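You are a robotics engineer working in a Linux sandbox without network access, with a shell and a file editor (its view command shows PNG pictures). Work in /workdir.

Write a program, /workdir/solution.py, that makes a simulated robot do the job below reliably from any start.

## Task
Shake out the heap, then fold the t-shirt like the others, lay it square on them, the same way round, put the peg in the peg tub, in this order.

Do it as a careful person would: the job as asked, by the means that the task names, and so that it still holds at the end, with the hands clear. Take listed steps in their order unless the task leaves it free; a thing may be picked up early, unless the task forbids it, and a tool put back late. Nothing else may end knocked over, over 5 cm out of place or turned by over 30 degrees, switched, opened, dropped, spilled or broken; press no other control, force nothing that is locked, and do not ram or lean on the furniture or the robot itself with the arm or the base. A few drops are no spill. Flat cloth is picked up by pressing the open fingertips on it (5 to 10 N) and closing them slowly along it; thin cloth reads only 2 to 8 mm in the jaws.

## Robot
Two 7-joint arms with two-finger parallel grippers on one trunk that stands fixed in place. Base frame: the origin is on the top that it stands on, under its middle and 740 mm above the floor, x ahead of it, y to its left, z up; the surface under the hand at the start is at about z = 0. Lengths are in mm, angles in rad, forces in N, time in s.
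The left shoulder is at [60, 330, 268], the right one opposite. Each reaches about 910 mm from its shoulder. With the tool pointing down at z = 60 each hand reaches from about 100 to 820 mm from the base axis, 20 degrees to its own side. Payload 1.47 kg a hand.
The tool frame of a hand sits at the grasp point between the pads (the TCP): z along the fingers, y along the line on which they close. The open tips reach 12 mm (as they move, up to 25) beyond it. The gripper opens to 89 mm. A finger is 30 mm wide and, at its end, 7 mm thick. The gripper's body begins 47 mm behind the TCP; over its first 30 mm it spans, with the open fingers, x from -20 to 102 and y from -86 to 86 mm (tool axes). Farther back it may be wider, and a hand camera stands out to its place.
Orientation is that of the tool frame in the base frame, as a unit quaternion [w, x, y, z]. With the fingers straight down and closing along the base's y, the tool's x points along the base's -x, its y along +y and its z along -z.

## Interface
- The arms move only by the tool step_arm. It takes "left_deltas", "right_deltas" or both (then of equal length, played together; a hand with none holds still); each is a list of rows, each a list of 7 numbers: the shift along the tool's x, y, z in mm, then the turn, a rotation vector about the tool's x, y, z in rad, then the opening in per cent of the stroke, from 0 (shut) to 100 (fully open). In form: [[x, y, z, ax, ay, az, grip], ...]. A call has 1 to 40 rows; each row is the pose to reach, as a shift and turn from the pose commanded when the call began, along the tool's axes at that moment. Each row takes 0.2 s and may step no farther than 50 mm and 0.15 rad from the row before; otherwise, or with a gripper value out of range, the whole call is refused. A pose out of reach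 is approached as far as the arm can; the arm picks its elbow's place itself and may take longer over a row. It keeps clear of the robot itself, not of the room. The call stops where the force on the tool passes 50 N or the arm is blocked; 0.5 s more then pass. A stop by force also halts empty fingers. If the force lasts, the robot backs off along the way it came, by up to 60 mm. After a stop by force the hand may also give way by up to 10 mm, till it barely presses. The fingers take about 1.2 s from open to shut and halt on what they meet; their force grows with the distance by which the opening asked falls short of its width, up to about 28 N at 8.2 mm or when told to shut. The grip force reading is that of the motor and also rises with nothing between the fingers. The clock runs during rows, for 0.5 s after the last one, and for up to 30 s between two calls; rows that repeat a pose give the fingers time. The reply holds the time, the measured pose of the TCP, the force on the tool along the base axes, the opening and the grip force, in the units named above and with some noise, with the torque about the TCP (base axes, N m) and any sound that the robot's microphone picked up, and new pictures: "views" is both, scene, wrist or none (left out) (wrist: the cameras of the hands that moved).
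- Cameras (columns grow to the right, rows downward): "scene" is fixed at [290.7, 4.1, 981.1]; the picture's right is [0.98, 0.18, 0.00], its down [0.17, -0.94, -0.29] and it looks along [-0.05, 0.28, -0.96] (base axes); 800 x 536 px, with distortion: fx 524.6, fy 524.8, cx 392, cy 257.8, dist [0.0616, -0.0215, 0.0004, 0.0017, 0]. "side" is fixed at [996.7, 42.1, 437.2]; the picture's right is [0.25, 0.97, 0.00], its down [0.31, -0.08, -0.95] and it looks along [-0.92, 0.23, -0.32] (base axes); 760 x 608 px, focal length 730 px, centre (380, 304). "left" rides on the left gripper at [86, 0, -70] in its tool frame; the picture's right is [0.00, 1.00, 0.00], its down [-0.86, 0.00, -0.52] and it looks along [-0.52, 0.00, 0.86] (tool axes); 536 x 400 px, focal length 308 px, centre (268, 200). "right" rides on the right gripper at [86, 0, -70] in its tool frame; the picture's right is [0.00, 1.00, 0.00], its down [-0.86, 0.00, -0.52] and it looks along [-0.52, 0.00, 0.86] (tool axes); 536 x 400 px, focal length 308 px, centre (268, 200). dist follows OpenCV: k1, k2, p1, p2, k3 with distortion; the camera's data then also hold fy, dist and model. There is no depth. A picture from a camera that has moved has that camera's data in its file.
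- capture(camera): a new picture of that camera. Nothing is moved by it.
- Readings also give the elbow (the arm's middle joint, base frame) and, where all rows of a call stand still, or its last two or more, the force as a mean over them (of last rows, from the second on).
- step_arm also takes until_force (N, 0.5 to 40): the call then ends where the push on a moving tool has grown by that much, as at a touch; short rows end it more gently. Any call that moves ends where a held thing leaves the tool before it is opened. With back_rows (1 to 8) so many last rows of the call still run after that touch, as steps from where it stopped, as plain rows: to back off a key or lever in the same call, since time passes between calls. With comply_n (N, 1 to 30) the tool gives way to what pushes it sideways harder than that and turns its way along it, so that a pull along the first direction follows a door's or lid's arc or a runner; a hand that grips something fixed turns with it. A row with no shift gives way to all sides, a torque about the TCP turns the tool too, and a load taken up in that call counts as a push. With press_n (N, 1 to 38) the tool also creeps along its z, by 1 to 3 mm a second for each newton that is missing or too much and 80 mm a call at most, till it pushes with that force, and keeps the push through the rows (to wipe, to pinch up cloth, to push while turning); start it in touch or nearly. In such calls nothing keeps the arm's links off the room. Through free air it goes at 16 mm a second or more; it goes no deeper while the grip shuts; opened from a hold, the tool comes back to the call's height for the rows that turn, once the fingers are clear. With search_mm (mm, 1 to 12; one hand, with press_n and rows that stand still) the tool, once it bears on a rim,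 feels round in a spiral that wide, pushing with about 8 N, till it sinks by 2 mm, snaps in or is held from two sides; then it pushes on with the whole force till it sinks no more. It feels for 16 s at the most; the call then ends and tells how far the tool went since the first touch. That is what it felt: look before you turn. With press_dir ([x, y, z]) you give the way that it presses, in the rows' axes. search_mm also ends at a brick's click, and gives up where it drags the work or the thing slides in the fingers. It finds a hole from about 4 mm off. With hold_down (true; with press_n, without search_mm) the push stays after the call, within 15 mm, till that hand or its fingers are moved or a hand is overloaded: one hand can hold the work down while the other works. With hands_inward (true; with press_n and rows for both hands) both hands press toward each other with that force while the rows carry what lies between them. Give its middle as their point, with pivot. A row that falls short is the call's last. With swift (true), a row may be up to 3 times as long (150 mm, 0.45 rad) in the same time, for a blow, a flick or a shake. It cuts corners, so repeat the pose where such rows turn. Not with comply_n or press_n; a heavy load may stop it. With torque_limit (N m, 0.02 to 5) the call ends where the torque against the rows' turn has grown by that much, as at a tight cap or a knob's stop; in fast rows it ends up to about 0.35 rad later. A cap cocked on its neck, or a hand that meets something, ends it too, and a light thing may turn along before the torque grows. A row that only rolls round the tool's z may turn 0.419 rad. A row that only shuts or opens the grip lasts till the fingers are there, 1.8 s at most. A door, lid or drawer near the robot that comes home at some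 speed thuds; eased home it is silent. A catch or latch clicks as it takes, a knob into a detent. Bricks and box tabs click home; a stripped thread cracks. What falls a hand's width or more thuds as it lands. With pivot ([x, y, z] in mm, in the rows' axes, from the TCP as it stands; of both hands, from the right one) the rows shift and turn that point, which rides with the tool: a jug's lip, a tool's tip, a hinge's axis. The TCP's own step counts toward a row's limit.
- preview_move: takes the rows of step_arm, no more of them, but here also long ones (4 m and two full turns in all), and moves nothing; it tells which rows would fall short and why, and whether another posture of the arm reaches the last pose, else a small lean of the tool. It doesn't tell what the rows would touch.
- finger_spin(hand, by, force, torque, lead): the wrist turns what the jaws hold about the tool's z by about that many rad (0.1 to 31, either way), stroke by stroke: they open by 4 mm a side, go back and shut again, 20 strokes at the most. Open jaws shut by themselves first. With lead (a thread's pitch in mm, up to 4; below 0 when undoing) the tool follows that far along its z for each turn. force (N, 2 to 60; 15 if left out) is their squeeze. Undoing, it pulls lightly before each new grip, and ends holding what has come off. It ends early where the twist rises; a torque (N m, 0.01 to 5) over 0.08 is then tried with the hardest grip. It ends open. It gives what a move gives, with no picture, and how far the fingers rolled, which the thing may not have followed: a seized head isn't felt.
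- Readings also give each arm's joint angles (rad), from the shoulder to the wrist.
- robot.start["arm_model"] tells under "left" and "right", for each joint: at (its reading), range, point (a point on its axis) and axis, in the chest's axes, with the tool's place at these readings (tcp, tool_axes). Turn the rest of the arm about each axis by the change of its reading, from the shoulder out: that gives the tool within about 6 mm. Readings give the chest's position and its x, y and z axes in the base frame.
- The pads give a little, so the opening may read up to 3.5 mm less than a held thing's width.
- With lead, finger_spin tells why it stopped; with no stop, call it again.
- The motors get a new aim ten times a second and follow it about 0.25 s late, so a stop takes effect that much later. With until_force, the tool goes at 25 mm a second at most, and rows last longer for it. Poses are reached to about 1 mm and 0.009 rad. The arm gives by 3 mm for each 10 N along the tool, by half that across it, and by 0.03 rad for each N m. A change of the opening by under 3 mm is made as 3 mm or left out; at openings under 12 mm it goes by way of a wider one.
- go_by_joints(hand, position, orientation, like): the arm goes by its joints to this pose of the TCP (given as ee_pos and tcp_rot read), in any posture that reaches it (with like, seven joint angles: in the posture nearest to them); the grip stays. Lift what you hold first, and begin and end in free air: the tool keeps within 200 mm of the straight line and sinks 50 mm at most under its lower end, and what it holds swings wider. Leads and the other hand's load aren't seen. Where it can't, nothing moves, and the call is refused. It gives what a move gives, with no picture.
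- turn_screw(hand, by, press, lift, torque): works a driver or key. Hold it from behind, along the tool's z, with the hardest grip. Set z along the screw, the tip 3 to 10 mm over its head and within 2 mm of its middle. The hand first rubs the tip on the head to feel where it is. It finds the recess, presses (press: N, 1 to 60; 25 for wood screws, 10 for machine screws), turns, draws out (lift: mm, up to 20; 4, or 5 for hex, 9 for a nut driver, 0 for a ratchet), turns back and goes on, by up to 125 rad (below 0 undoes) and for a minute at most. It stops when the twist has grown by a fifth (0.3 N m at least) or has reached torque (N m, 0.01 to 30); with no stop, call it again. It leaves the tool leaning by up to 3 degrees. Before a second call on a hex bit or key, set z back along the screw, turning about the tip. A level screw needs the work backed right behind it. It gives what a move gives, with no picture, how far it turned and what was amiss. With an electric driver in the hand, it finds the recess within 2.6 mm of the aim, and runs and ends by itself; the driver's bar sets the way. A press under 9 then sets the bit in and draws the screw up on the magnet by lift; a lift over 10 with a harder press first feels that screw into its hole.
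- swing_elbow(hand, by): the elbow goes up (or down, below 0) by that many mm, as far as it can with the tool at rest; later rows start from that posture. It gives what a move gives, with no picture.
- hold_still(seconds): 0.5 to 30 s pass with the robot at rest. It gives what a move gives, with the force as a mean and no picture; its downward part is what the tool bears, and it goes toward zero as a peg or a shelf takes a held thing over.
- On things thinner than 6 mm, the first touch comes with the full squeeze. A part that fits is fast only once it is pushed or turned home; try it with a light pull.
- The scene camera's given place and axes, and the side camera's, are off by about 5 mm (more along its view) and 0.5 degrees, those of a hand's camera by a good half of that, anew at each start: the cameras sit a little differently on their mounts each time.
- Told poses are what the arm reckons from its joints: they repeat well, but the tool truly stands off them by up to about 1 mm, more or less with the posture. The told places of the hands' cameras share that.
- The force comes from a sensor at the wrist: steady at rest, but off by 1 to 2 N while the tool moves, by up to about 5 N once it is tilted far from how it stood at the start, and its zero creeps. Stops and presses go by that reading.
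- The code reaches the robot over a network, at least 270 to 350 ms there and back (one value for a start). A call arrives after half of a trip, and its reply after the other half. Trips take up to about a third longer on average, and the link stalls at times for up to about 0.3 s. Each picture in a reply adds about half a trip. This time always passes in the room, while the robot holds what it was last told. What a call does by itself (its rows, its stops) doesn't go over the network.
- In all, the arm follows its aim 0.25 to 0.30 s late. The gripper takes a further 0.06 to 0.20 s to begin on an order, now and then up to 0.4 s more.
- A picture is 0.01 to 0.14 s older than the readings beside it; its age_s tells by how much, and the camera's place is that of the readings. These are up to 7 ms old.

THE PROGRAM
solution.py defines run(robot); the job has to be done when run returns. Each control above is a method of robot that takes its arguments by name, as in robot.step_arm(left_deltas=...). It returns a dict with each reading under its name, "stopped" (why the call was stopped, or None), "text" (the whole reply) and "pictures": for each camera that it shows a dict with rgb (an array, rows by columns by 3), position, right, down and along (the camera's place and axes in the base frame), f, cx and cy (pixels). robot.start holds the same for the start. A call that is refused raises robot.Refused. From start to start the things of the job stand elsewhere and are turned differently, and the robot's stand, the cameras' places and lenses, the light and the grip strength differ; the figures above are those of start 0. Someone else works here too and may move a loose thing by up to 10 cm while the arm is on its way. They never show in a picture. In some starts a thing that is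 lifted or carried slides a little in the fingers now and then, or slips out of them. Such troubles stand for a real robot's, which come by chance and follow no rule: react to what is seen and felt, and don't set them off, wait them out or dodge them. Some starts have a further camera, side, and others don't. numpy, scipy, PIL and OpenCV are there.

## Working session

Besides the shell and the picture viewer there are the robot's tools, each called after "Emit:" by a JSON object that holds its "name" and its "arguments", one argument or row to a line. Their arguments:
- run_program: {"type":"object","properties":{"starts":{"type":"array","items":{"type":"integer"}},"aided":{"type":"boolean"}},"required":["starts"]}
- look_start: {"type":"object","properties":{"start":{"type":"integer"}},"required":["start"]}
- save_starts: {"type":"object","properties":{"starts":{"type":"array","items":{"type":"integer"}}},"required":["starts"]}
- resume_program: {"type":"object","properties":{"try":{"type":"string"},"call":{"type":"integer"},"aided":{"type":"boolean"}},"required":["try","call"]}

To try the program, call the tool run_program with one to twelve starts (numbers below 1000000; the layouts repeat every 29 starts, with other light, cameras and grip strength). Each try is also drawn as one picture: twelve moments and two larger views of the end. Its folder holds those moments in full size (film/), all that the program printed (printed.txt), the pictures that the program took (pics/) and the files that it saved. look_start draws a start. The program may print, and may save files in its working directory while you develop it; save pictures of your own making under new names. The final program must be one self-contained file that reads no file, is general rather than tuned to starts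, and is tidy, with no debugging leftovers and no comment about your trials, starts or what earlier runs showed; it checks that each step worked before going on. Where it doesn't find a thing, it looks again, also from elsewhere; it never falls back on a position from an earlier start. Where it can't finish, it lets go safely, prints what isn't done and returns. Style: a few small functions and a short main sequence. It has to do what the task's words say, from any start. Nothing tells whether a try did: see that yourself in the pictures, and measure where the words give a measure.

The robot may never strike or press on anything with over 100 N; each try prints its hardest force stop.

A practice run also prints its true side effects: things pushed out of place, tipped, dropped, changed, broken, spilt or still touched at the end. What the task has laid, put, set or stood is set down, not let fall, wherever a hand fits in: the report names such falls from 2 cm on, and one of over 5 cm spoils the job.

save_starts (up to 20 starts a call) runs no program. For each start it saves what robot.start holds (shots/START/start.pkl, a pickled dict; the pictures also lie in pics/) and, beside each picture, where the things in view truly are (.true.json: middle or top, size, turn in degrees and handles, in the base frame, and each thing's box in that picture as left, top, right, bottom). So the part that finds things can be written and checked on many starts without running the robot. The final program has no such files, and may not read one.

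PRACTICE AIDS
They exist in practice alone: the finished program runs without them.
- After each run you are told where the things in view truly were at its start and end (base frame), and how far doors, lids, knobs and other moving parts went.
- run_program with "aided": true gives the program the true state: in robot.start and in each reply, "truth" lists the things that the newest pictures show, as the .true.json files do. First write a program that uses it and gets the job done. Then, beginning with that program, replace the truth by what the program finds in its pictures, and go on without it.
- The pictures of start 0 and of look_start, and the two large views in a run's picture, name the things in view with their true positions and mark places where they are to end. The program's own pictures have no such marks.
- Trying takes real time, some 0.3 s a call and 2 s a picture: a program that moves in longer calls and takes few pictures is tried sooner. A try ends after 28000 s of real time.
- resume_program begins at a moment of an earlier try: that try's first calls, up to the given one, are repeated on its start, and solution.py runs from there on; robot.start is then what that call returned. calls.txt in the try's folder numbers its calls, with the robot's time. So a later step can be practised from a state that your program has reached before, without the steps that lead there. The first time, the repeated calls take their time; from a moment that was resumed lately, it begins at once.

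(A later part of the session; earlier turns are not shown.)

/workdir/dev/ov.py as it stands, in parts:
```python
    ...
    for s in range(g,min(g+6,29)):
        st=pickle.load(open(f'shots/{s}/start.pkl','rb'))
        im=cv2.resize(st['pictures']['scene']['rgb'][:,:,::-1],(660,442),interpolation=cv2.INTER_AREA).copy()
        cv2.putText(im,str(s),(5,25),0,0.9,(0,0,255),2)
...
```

View /workdir/v/ov0.jpg

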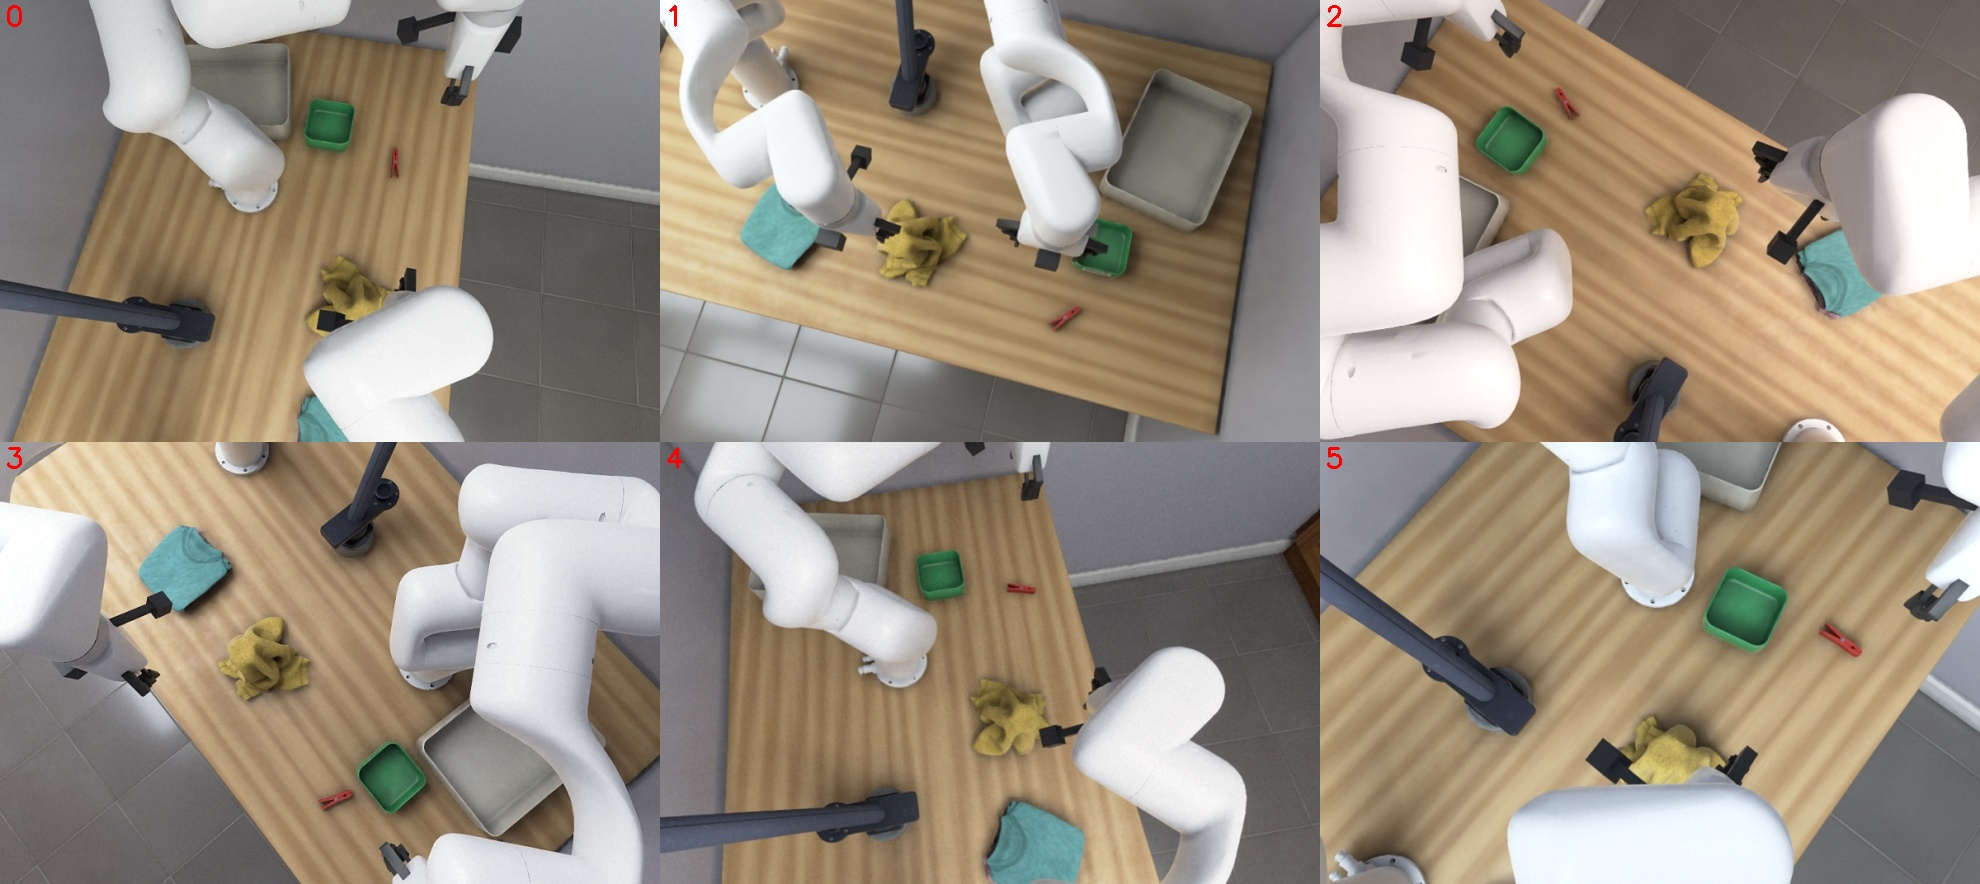

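View /workdir/v/ov6.jpg

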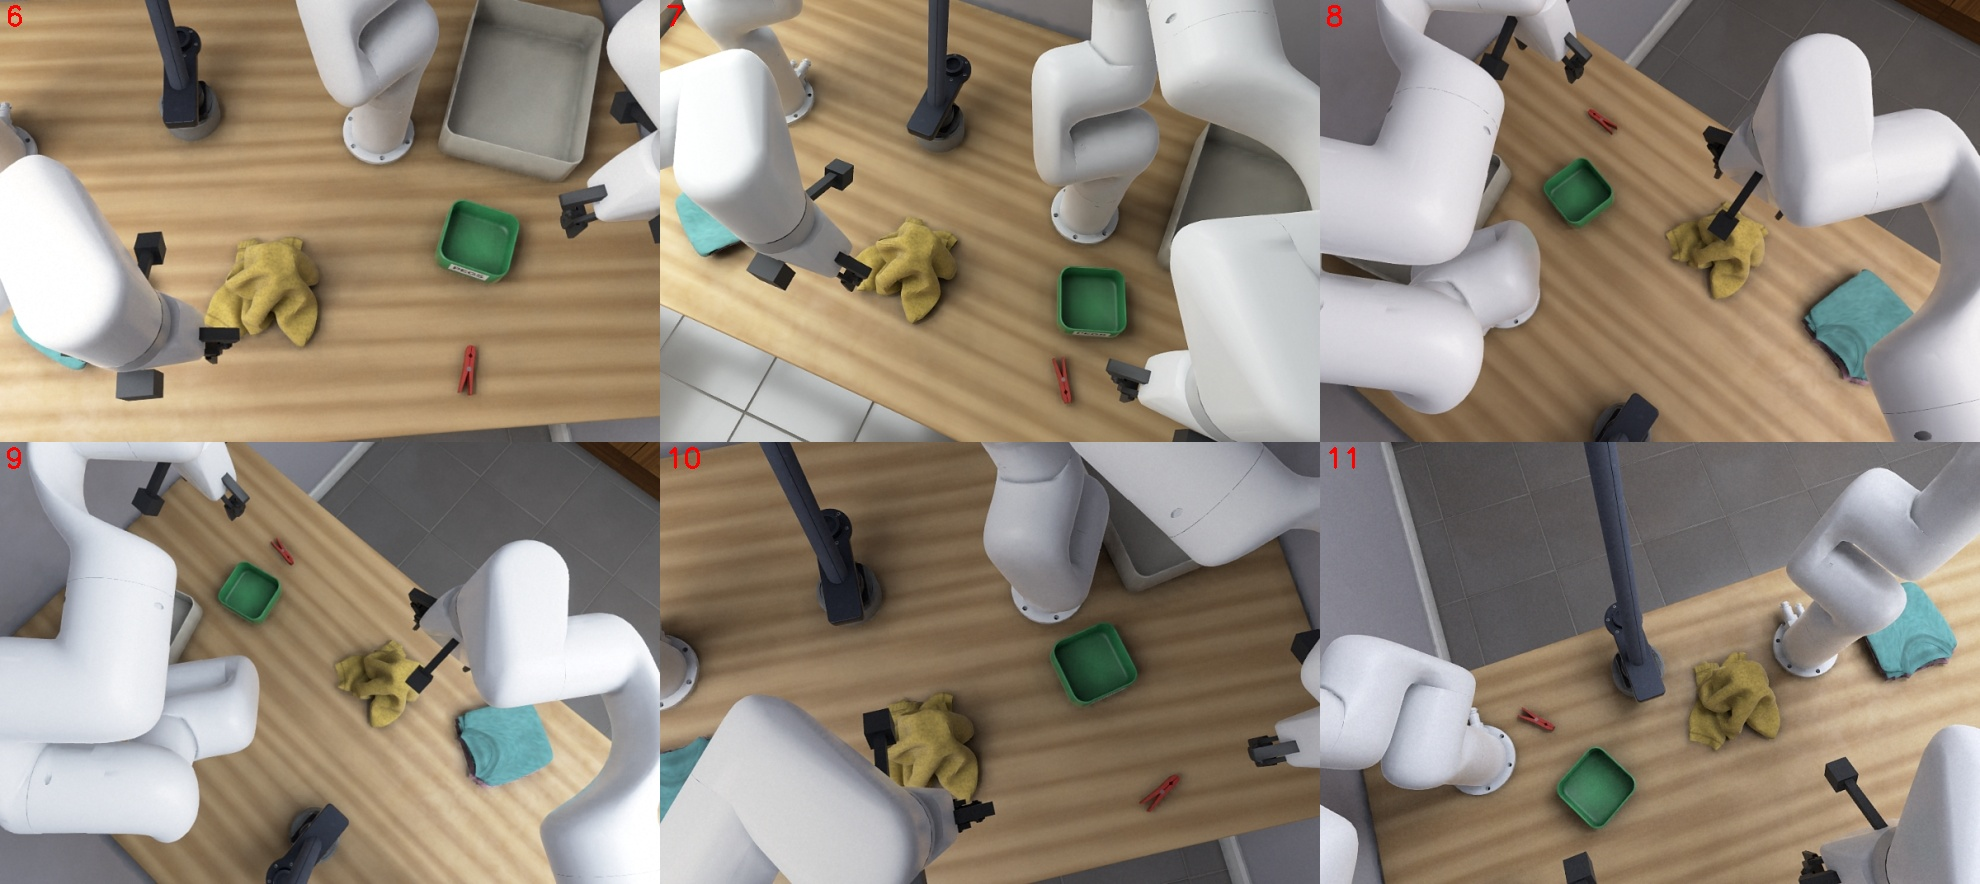

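View /workdir/v/ov12.jpg

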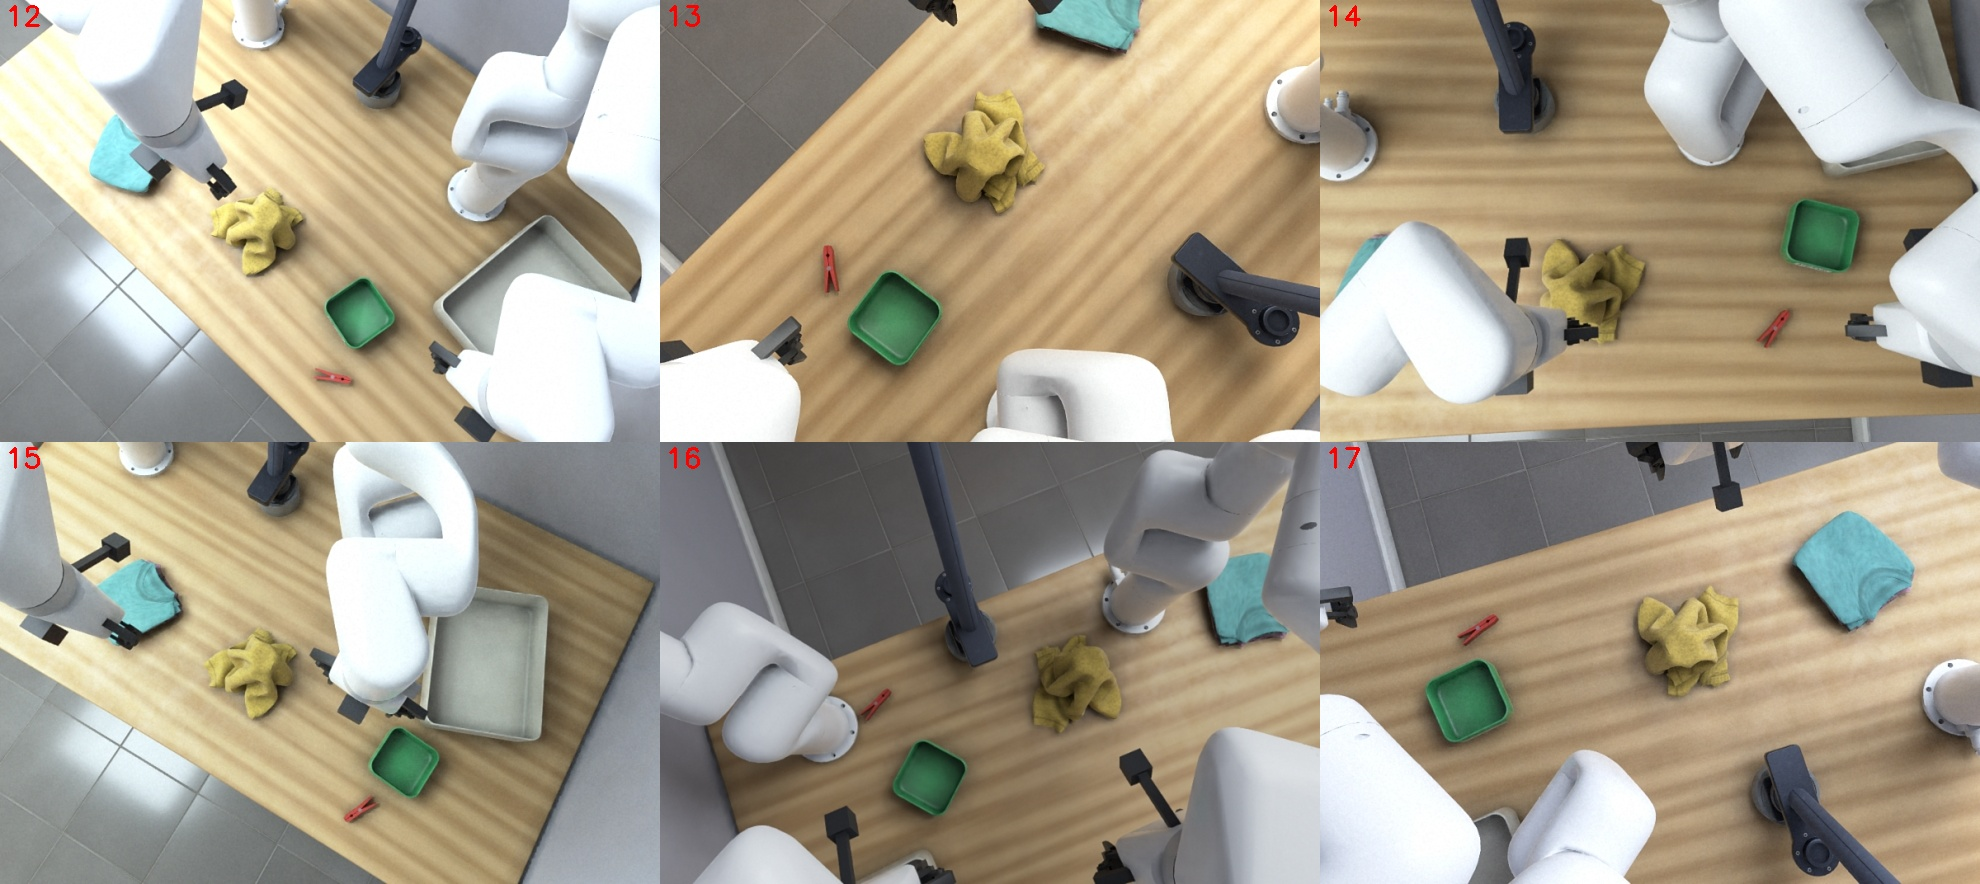

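```bash
cd /workdir; cat > dev/geo.py <<'E'
import numpy as np, cv2
def project(cam, P):
    P=np.asarray(P,float)
    d=P-np.asarray(cam['position'])
    z=d@np.asarray(cam['along']); zz=np.maximum(z,1e-3)
    x=d@np.asarray(cam['right'])/zz; y=d@np.asarray(cam['down'])/zz
    if cam.get('dist') is not None:
        k1,k2,p1,p2,k3=cam['dist']; r2=np.minimum(x*x+y*y,1.5)
        g=1+k1*r2+k2*r2*r2+k3*r2**3
        x,y=x*g+2*p1*x*y+p2*(r2+2*x*x), y*g+p1*(r2+2*y*y)+2*p2*x*y
    return np.stack([cam['cx']+cam['f']*x, cam['cy']+cam.get('fy',cam['f'])*y],-1)
def ortho(cam,x0,x1,y0,y1,res,z=0):
    xs=np.arange(x1,x0,-res); ys=np.arange(y1,y0,-res)
    X,Y=np.meshgrid(xs,ys,indexing='ij')
    uv=project(cam,np.stack([X,Y,np.full_like(X,z,dtype=float)],-1)).astype(np.float32)
    return cv2.remap(np.ascontiguousarray(cam['rgb']),uv[...,0]-.5,uv[...,1]-.5,cv2.INTER_LINEAR)
E
cat > dev/ov2.py <<'E'
import pickle, sys; sys.path.insert(0,'dev')
from geo import *
for g in (0,15):
    ims=[]
    for s in range(g,min(g+15,29)):
        st=pickle.load(open(f'shots/{s}/start.pkl','rb'))
        im=ortho(st['pictures']['scene'],-300,800,-750,850,3.)[:,:,::-1].copy()
        for x in range(-200,801,200): cv2.line(im,(0,int((800-x)/3)),(600,int((800-x)/3)),(255,255,255) if x else (0,0,255),1)
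        for y in range(-600,801,200): cv2.line(im,(int((850-y)/3),0),(int((850-y)/3),600),(255,255,255) if y else (0,0,255),1)
        cv2.putText(im,str(s),(5,25),0,0.9,(0,0,255),2)
        ims.append(im)
    while len(ims)<15: ims.append(np.zeros_like(ims[0]))
    cv2.imwrite(f'v/or{g}.jpg',np.vstack([np.hstack(ims[i:i+3]) for i in range(0,15,3)]))
E
python3 dev/ov2.py
```

```text
(no output)
```

View /workdir/v/or0.jpg

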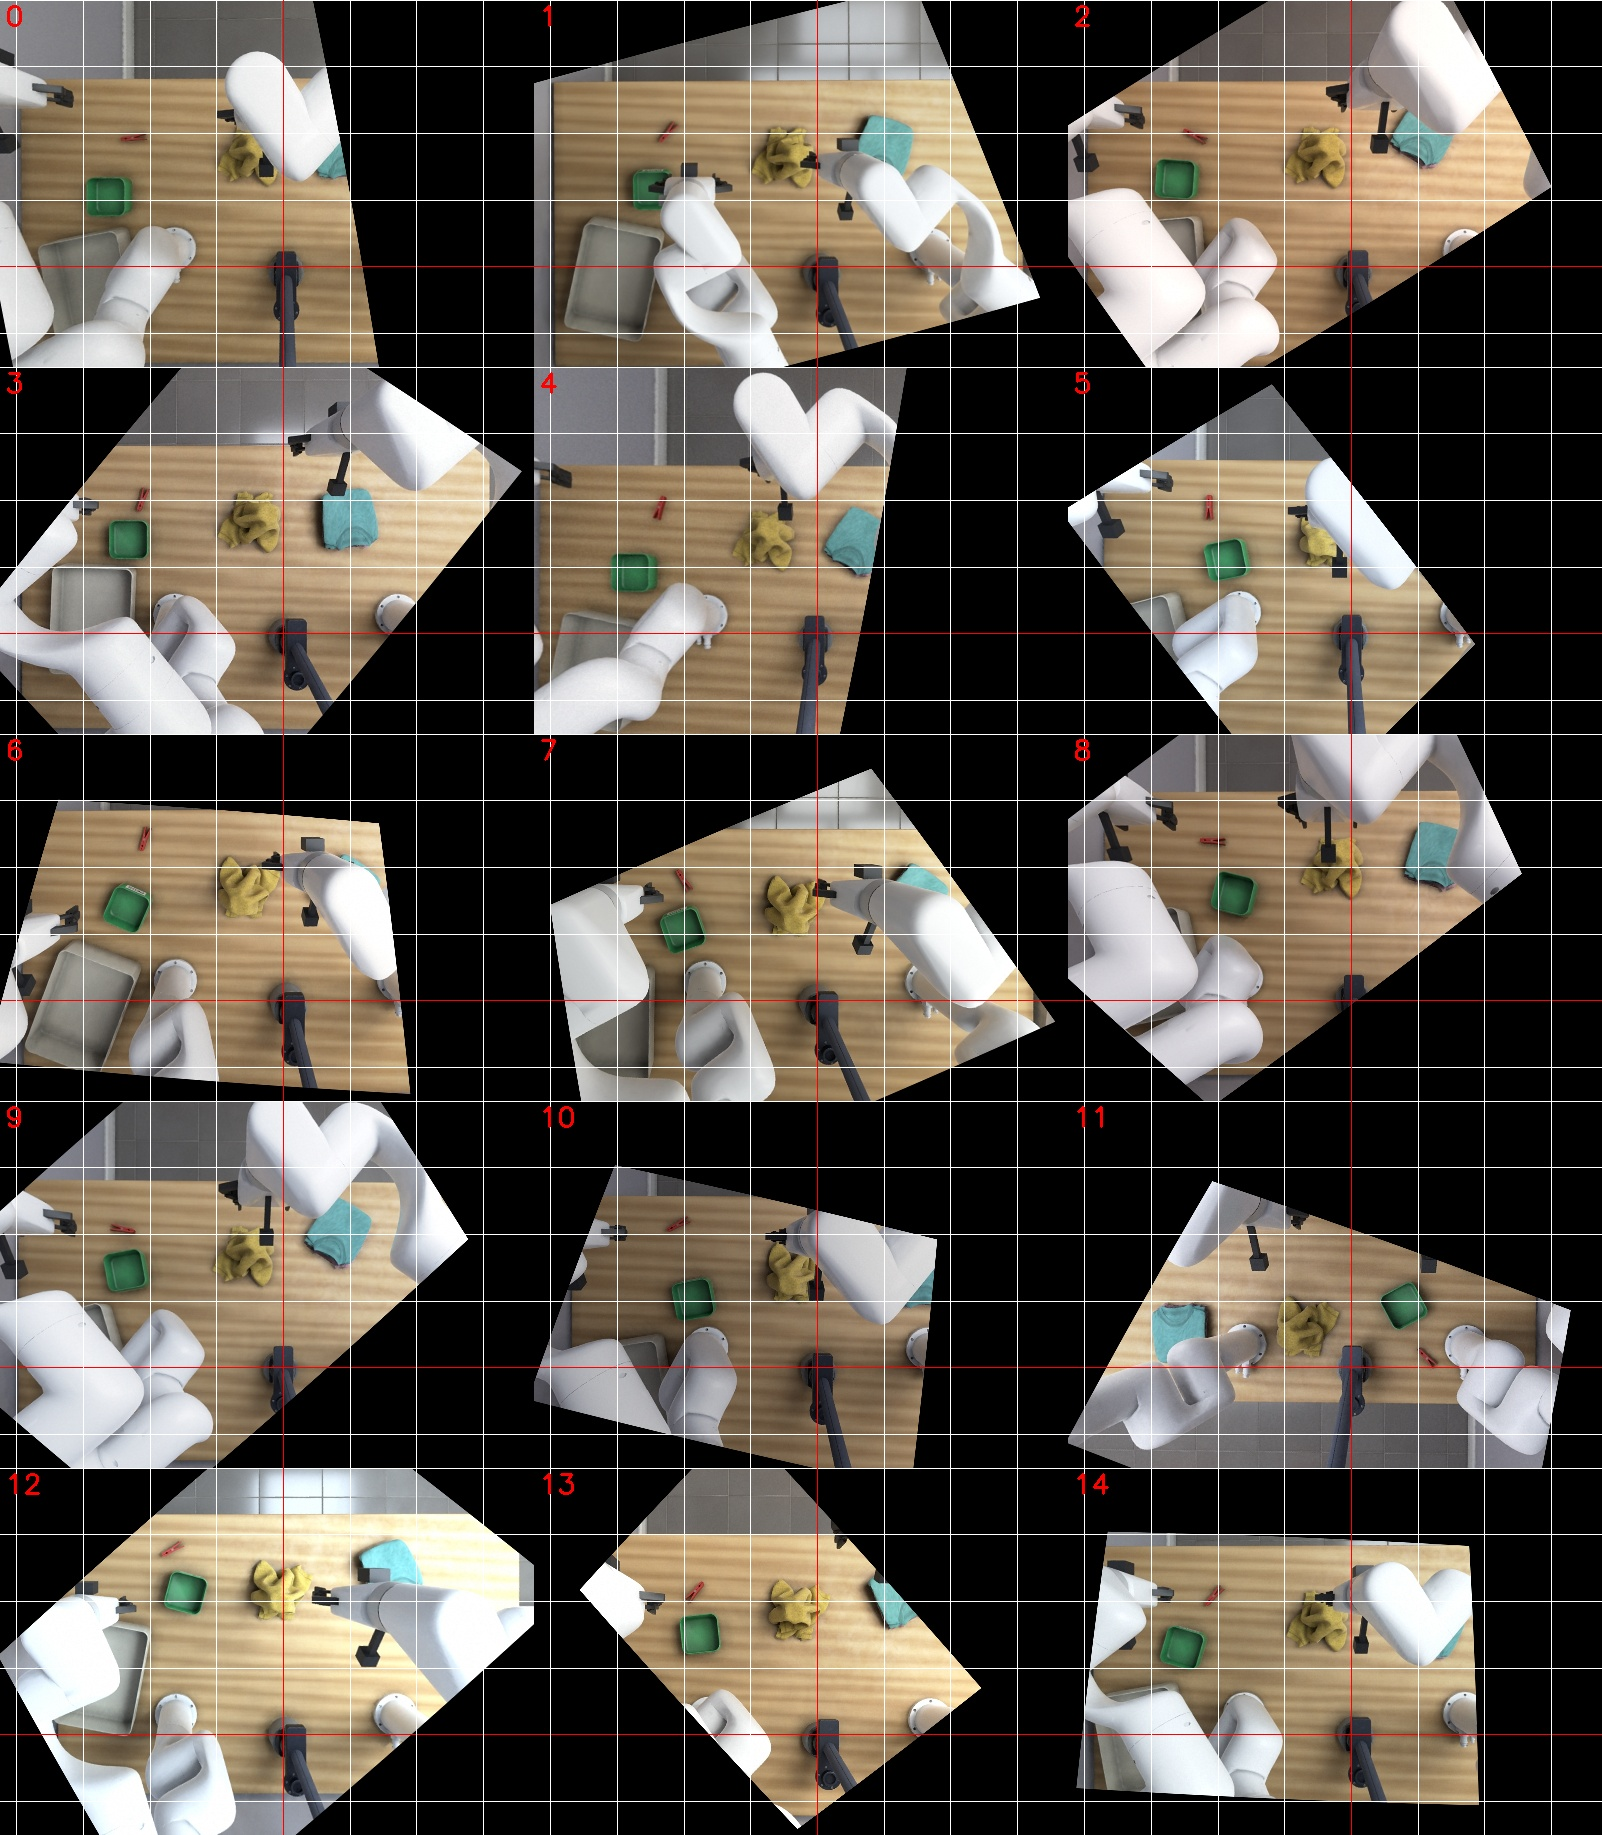

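View /workdir/v/or15.jpg

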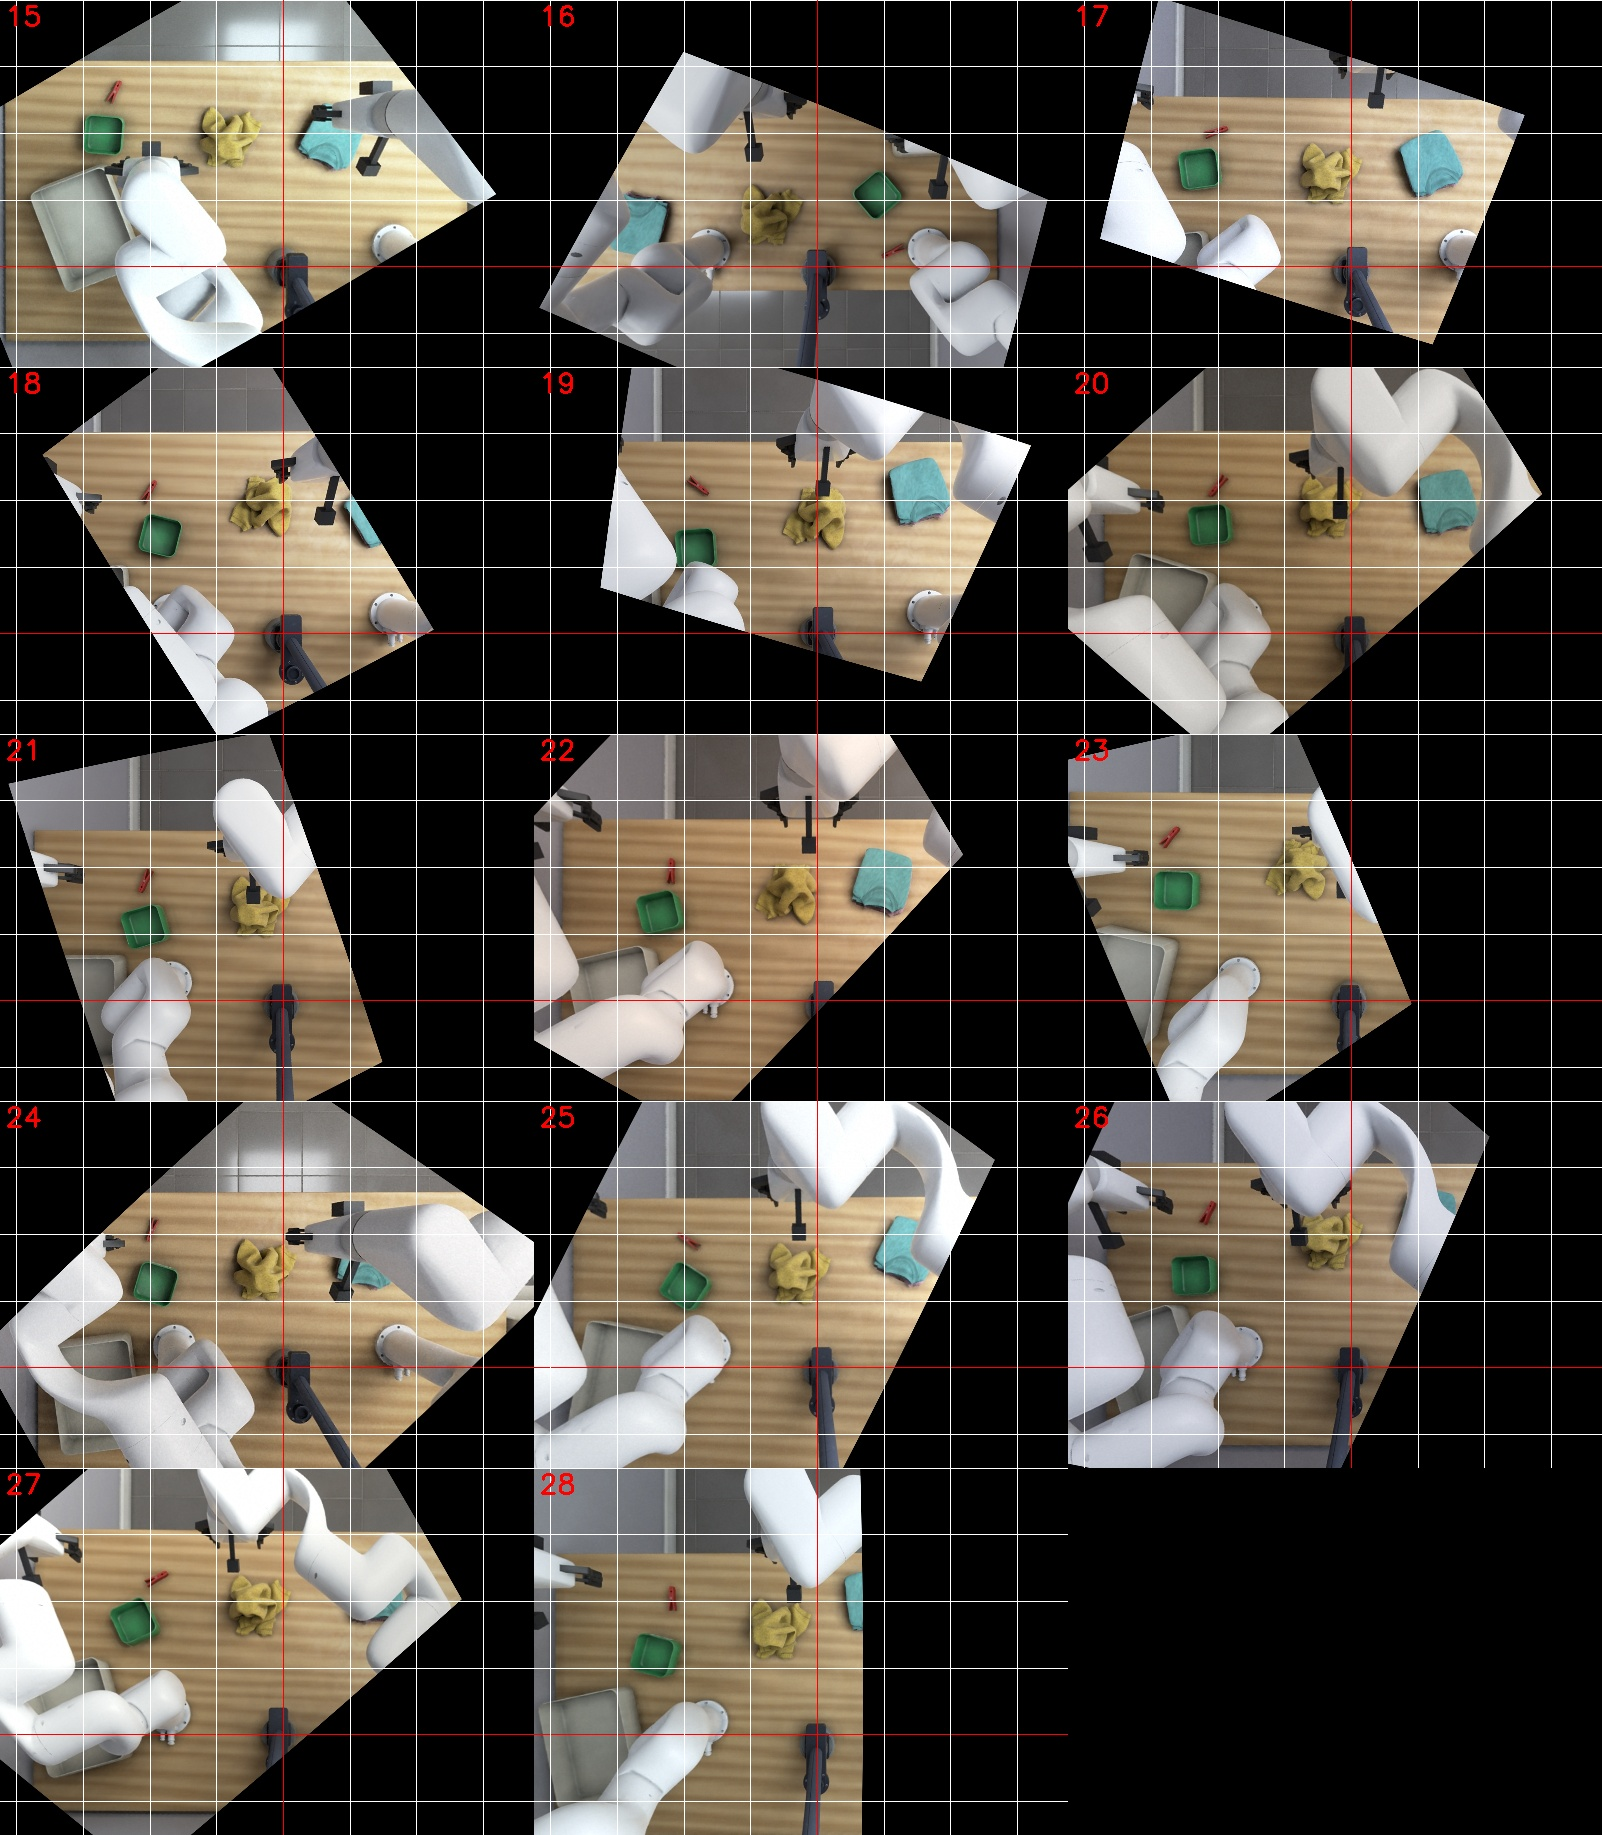

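```bash
cd /workdir
cat > dev/base.py <<'E'
import numpy as np, cv2, time
from scipy.spatial.transform import Rotation as Rot, Slerp

HANDS = ("left", "right")

def down(yaw=0.0, lean=0.0):
    return Rot.from_euler("z", yaw) * Rot.from_euler("y", np.pi - lean)

class Arms:
    def __init__(self, robot):
        self.robot, self.last = robot, robot.start
        self.grip = {h: (100.0 if self.last[h + "_width"] > 85 else 0.0 if self.last[h + "_width"] < 9 else self.last[h + "_width"]/.89) for h in HANDS}
    def pos(self, h): return np.array(self.last[h + "_ee_pos"], float)
    def rot(self, h):
        w, x, y, z = self.last[h + "_tcp_rot"]
        return Rot.from_quat([x, y, z, w])
    def play(self, paths, views="none", **kw):
        n = max(len(p) for p in paths.values())
        for i in range(0, n, 40):
            rows = {}
            for h, path in paths.items():
                path = (path + [path[-1]] * n)[i:min(i + 40, n)]
                p0, inv = self.pos(h), self.rot(h).inv()
                rows[h + "_deltas"] = [[*map(float, inv.apply(p - p0)), *map(float, (inv * r).as_rotvec()), float(g)] for p, r, g in path]
                self.grip[h] = path[-1][2]
            self.last = self.robot.step_arm(**rows, views=views if i + 40 >= n else "none", **kw)
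            if self.last["stopped"]:
                print("stopped", self.last["stopped"]); break
        return self.last
    def go(self, step=45.0, turn=0.14, hold=0, **kw):
        goals = {h: kw.pop(h) for h in HANDS if h in kw}
        goals = {h: g if isinstance(g, list) else [g] for h, g in goals.items()}
        cur = {h: (self.pos(h), self.rot(h), self.grip[h]) for h in goals}
        paths = {h: [] for h in goals}
        for k in range(max(map(len, goals.values()))):
            nxt, n = {}, 1
            for h, g in goals.items():
                p, r, o = (*g[min(k, len(g) - 1)], None, None)[:3]
                nxt[h] = (cur[h][0] if p is None else np.array(p, float), cur[h][1] if r is None else r, cur[h][2] if o is None else o)
                n = max(n, np.linalg.norm(nxt[h][0] - cur[h][0]) / step, (cur[h][1].inv() * nxt[h][1]).magnitude() / turn)
            n = int(np.ceil(n))
            for h in goals:
                (p0, r0, _), (p1, r1, o) = cur[h], nxt[h]
                v = (r0.inv() * r1).as_rotvec()
                paths[h] += [(p0 + (p1 - p0) * i / n, r0 * Rot.from_rotvec(v * i / n), o) for i in range(1, n + 1)]
            cur = nxt
        for h in goals: paths[h] += [paths[h][-1]] * hold
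        return self.play(paths, **kw)
    def show(self, tag=""):
        l = self.last
        print(tag, "t", l["t"], "wall %.0f" % (time.time() - T0), *[f"{h[0]}: {l[h+'_ee_pos']} F{l[h+'_force']} w{l[h+'_width']} g{l[h+'_grasp_force']}" for h in HANDS], flush=True)
        for t in l.get("truth", []) or []:
            if "yellow" in t["name"]: print("    ", t)
T0 = time.time()
E
cat > dev/e1.py <<'E'
def run(robot):
    A = Arms(robot)
    print(robot.start["truth"])
    A.go(left=([300, 480, 300], down()), right=([380, -170, 230], down(0, -0.54)), views="both"); A.show("pile")
    print(A.last["text"])
    A.go(right=([400, -170, 130], down(0, -0.54)), views="wrist"); A.show("pile")
    A.go(right=[([400, -170, 220],), ([380, 98, 220],)], views="wrist"); A.show("heap")
    A.go(right=[([342, 98, 200], down(), 70), ([342, 98, 65],)], step=30); A.show("down")
    A.go(right=(None, None, 0)); A.show("shut")
    A.go(right=([342, 98, 430],), left=([342, 420, 300], down(-np.pi/2, 0.9)), views="both"); A.show("up")
    print(A.last["text"])
E
cat dev/base.py dev/e1.py > solution.py
```

```text
(no output)
```

Emit:
{"name": "run_program", "arguments": {
  "starts": [0],
  "aided": true
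}}

```text
start 0: the program ran to its end; ended at 16 s after 6 calls; force stops 0; side effects: baby tee is still touched; picture: runs/003_start0/film.png
truly, at the start (base frame, mm): yellow t-shirt middle [342.0, 98.0, 32.0], its own corners (two of the hem, then the upper outer ends) [[287.0, 62.0, 2.0], [326.0, 77.0, 2.0], [421.0, 48.0, 4.0], [306.0, 190.0, 1.0]], the middle of its top edge [422.0, 143.0, 9.0], 25% lying open; peg middle [388.0, 448.0, 8.0], turned -173.0 degrees; peg tub top [217.0, 509.0, 4.0], turned 90.0 degrees; folded teal t-shirt middle [354.0, -163.0, 30.0], turned 96.0 degrees; folded pink t-shirt middle [344.0, -171.0, 10.0], turned 94.0 degrees; peg tub middle [217.0, 509.0, 25.0], turned 90.0 degrees
truly, at the end (base frame, mm): yellow t-shirt middle [337.0, 106.0, 344.0], its own corners (two of the hem, then the upper outer ends) [[274.0, 93.0, 265.0], [305.0, 76.0, 349.0], [406.0, 95.0, 267.0], [310.0, 177.0, 252.0]], the middle of its top edge [351.0, 154.0, 278.0], 16% lying open; peg middle [388.0, 448.0, 8.0], turned -173.0 degrees; peg tub top [217.0, 509.0, 4.0], turned 90.0 degrees; peg tub middle [217.0, 509.0, 25.0], turned 90.0 degrees
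.9 g0.0
     {'name': 'yellow t-shirt', 'centre': [342.0, 98.0, 32.0], 'corners': [[420.0, 146.0, 2.0], [293.0, 202.0, 8.0], [243.0, 50.0, 5.0], [416.0, 39.0, 5.0]], 'top_z': 109.0, 'own_corners': [[287.0, 62.0, 2.0], [326.0, 77.0, 2.0], [421.0, 48.0, 4.0], [306.0, 190.0, 1.0]], 'lies_open': 0.25, 'neck': [422.0, 143.0, 9.0]}
down t 9.6 wall 13 l: [300.3, 480.2, 299.7] F[0.0, 0.1, -0.1] w88.9 g0.0 r: [341.0, 98.6, 65.4] F[0.3, -0.3, 0.6] w62.0 g0.0
     {'name': 'yellow t-shirt', 'centre': [341.0, 98.0, 24.0], 'corners': [[422.0, 143.0, 9.0], [293.0, 202.0, 8.0], [244.0, 50.0, 6.0], [416.0, 39.0, 5.0]], 'top_z': 74.0, 'own_corners': [[287.0, 62.0, 2.0], [327.0, 76.0, 2.0], [421.0, 48.0, 5.0], [306.0, 190.0, 1.0]], 'lies_open': 0.25, 'neck': [422.0, 143.0, 9.0]}
shut t 12.3 wall 29 l: [300.2, 480.2, 299.7] F[-0.2, 0.1, 0.1] w88.9 g0.1 r: [340.9, 98.3, 65.6] F[0.1, 0.1, 0.4] w6.2 g17.7
     {'name': 'yellow t-shirt', 'centre': [341.0, 98.0, 22.0], 'corners': [[421.0, 146.0, 4.0], [293.0, 202.0, 8.0], [243.0, 50.0, 6.0], [415.0, 34.0, 5.0]], 'top_z': 77.0, 'own_corners': [[287.0, 62.0, 1.0], [327.0, 76.0, 2.0], [421.0, 43.0, 5.0], [306.0, 190.0, 1.0]], 'lies_open': 0.25, 'neck': [423.0, 141.0, 10.0]}
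up t 15.8 wall 54 l: [341.7, 420.1, 300.5] F[-0.3, 0.0, -0.2] w88.9 g0.1 r: [341.5, 97.5, 429.0] F[0.0, -0.2, -0.1] w6.2 g17.5
     {'name': 'yellow t-shirt', 'centre': [337.0, 105.0, 344.0], 'corners': [[410.0, 116.0, 279.0], [308.0, 192.0, 260.0], [255.0, 110.0, 309.0], [318.0, 44.0, 293.0]], 'top_z': 441.0, 'own_corners': [[276.0, 92.0, 265.0], [305.0, 75.0, 350.0], [403.0, 96.0, 267.0], [309.0, 176.0, 252.0]], 'lies_open': 0.16, 'neck': [351.0, 153.0, 278.0]}
t: 15.8
left_ee_pos: [341.7, 420.1, 300.5]
left_tcp_rot: [0.309, 0.638, 0.635, -0.306]
left_force: [-0.3, 0.0, -0.2]
left_ft_torque: [-0.03, -0.02, 0.07]
left_width: 88.9
left_grasp_force: 0.1
left_joint angles: [-0.494, -0.208, -0.298, 2.187, 0.562, 1.813, 0.749]
left_elbow: [43.1, 337.9, 565.1]
right_ee_pos: [341.5, 97.5, 429.0]
right_tcp_rot: [-0.001, 0.0, 1.0, 0.002]
right_force: [0.0, -0.2, -0.1]
right_ft_torque: [0.03, 0.0, 0.01]
right_width: 6.2
right_grasp_force: 17.5
right_joint angles: [0.738, 0.208, 0.307, 1.21, -0.059, 1.731, -2.114]
right_elbow: [130.0, -245.0, 543.8]
left joints allow a turn about the tool's z of: [3.84, -2.269]
right joints allow a turn about the tool's z of: [5.236, -0.873]
chest position: [-0.0, 0.1, 268.2]
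chest axes: [[1.0, 0.0, 0.0], [0.0, 1.0, 0.0], [0.0, 0.0, 1.0]]
```

```bash
cd /workdir; ls -R runs | head -60; cat runs/003_start0/calls.txt; head -c 1500 runs/003_start0/printed.txt; cd runs/003_start0/pics; python3 - <<'E'
import cv2,glob,numpy as np
fs=sorted(glob.glob('*.png')); print(fs)
E
```

```text
runs:
003_start0

runs/003_start0:
calls.txt
film
film.png
pics
printed.txt
solution.py

runs/003_start0/film:
00_0s.png
01_0s.png
02_2s.png
03_2s.png
04_2s.png
05_10s.png
06_10s.png
07_16s.png
08_16s.png
09_16s.png
10_16s.png
11_16s.png

runs/003_start0/pics:
000_left.json
000_left.png
000_right.json
000_right.png
000_scene.json
000_scene.png
000_side.json
000_side.png
001_left.json
001_left.png
001_right.json
001_right.png
001_scene.json
001_scene.png
002_right.json
002_right.png
003_right.json
003_right.png
007_left.json
007_left.png
007_right.json
007_right.png
007_scene.json
007_scene.png
1 2.0 s step_arm
2 4.0 s step_arm
3 6.8 s step_arm
4 9.6 s step_arm
5 12.3 s step_arm
6 15.8 s step_arm
[{'name': 'yellow t-shirt', 'centre': [342.0, 98.0, 32.0], 'corners': [[420.0, 146.0, 2.0], [293.0, 202.0, 8.0], [243.0, 50.0, 5.0], [416.0, 39.0, 5.0]], 'top_z': 109.0, 'own_corners': [[287.0, 62.0, 2.0], [326.0, 77.0, 2.0], [421.0, 48.0, 4.0], [306.0, 190.0, 1.0]], 'lies_open': 0.25, 'neck': [422.0, 143.0, 9.0]}, {'name': 'peg', 'centre': [388.0, 448.0, 8.0], 'size': [19.0, 72.0, 16.0], 'yaw': -173.0, 'tilt': 0, 'foot_top_z': [0.0, 16.0]}, {'name': 'peg tub', 'top': [217.0, 509.0, 4.0], 'size': [104.0, 104.0], 'yaw': 90.0}, {'name': 'folded teal t-shirt', 'centre': [354.0, -163.0, 30.0], 'size': [163.0, 178.0, 20.0], 'yaw': 96.0, 'tilt': 0, 'foot_top_z': [20.0, 40.0]}, {'name': 'folded pink t-shirt', 'centre': [344.0, -171.0, 10.0], 'size': [163.0, 178.0, 20.0], 'yaw': 94.0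, 'tilt': 0, 'foot_top_z': [-2.0, 22.0]}, {'name': 'peg tub', 'centre': [217.0, 509.0, 25.0], 'size': [110.0, 110.0, 50.0], 'yaw': 90.0, 'tilt': 0, 'foot_top_z': [0.0, 50.0]}]
pile t 2.0 wall 3 l: [299.8, 480.3, 299.5] F[-0.3, -0.1, -0.1] w88.9 g0.2 r: [380.1, -169.8, 229.8] F[0.8, -1.2, 0.3] w88.9 g0.0
     {'name': 'yellow t-shirt', 'centre': [342.0, 98.0, 32.0], 'corners': [[420.0, 146.0, 2.0], [293.0, 202.0, 8.0], [243.0, 50.0, 5.0], [416.0, 39.0, 5.0]], 'top_z': 109.0, 'own_corners': [[287.0, 62.0, 2.0], [326.0, 77.0, 2.0], [421.0, 48.0, 4.0], [306.0, 190.0, 1.0]], 'lies_open': 0.25, 'neck': [422.0, 143.0, 9.0]}
t: 2.0
left_ee_pos: [299.8, 480.3, 299.5]
left_tcp_rot: [0.001, 0.0, 1.0, -0.001]
left_fo['000_left.png', '000_right.png', '000_scene.png', '000_side.png', '001_left.png', '001_right.png', '001_scene.png', '002_right.png', '003_right.png', '007_left.png', '007_right.png', '007_scene.png']
```

```bash
cd /workdir; cat > dev/mont.py <<'E'
import sys,cv2,numpy as np,glob
# usage: mont.py out cols height files...
out,cols,h=sys.argv[1],int(sys.argv[2]),int(sys.argv[3])
ims=[]
for f in sys.argv[4:]:
    im=cv2.imread(f); im=cv2.resize(im,(int(im.shape[1]*h/im.shape[0]),h),interpolation=cv2.INTER_AREA if h<im.shape[0] else cv2.INTER_CUBIC)
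    cv2.putText(im,f.split('/')[-1][:-4],(4,16),0,0.55,(0,0,255),2); ims.append(im)
rows=[np.hstack(ims[i:i+cols]) for i in range(0,len(ims),cols)]
w=max(r.shape[1] for r in rows)
cv2.imwrite(out,np.vstack([np.pad(r,((0,0),(0,w-r.shape[1]),(0,0))) for r in rows]),[cv2.IMWRITE_JPEG_QUALITY,92])
E
P=runs/003_start0/pics; python3 dev/mont.py v/a.jpg 3 400 $P/001_right.png $P/002_right.png $P/003_right.png $P/007_left.png $P/007_right.png $P/007_scene.png
```

```text
(no output)
```

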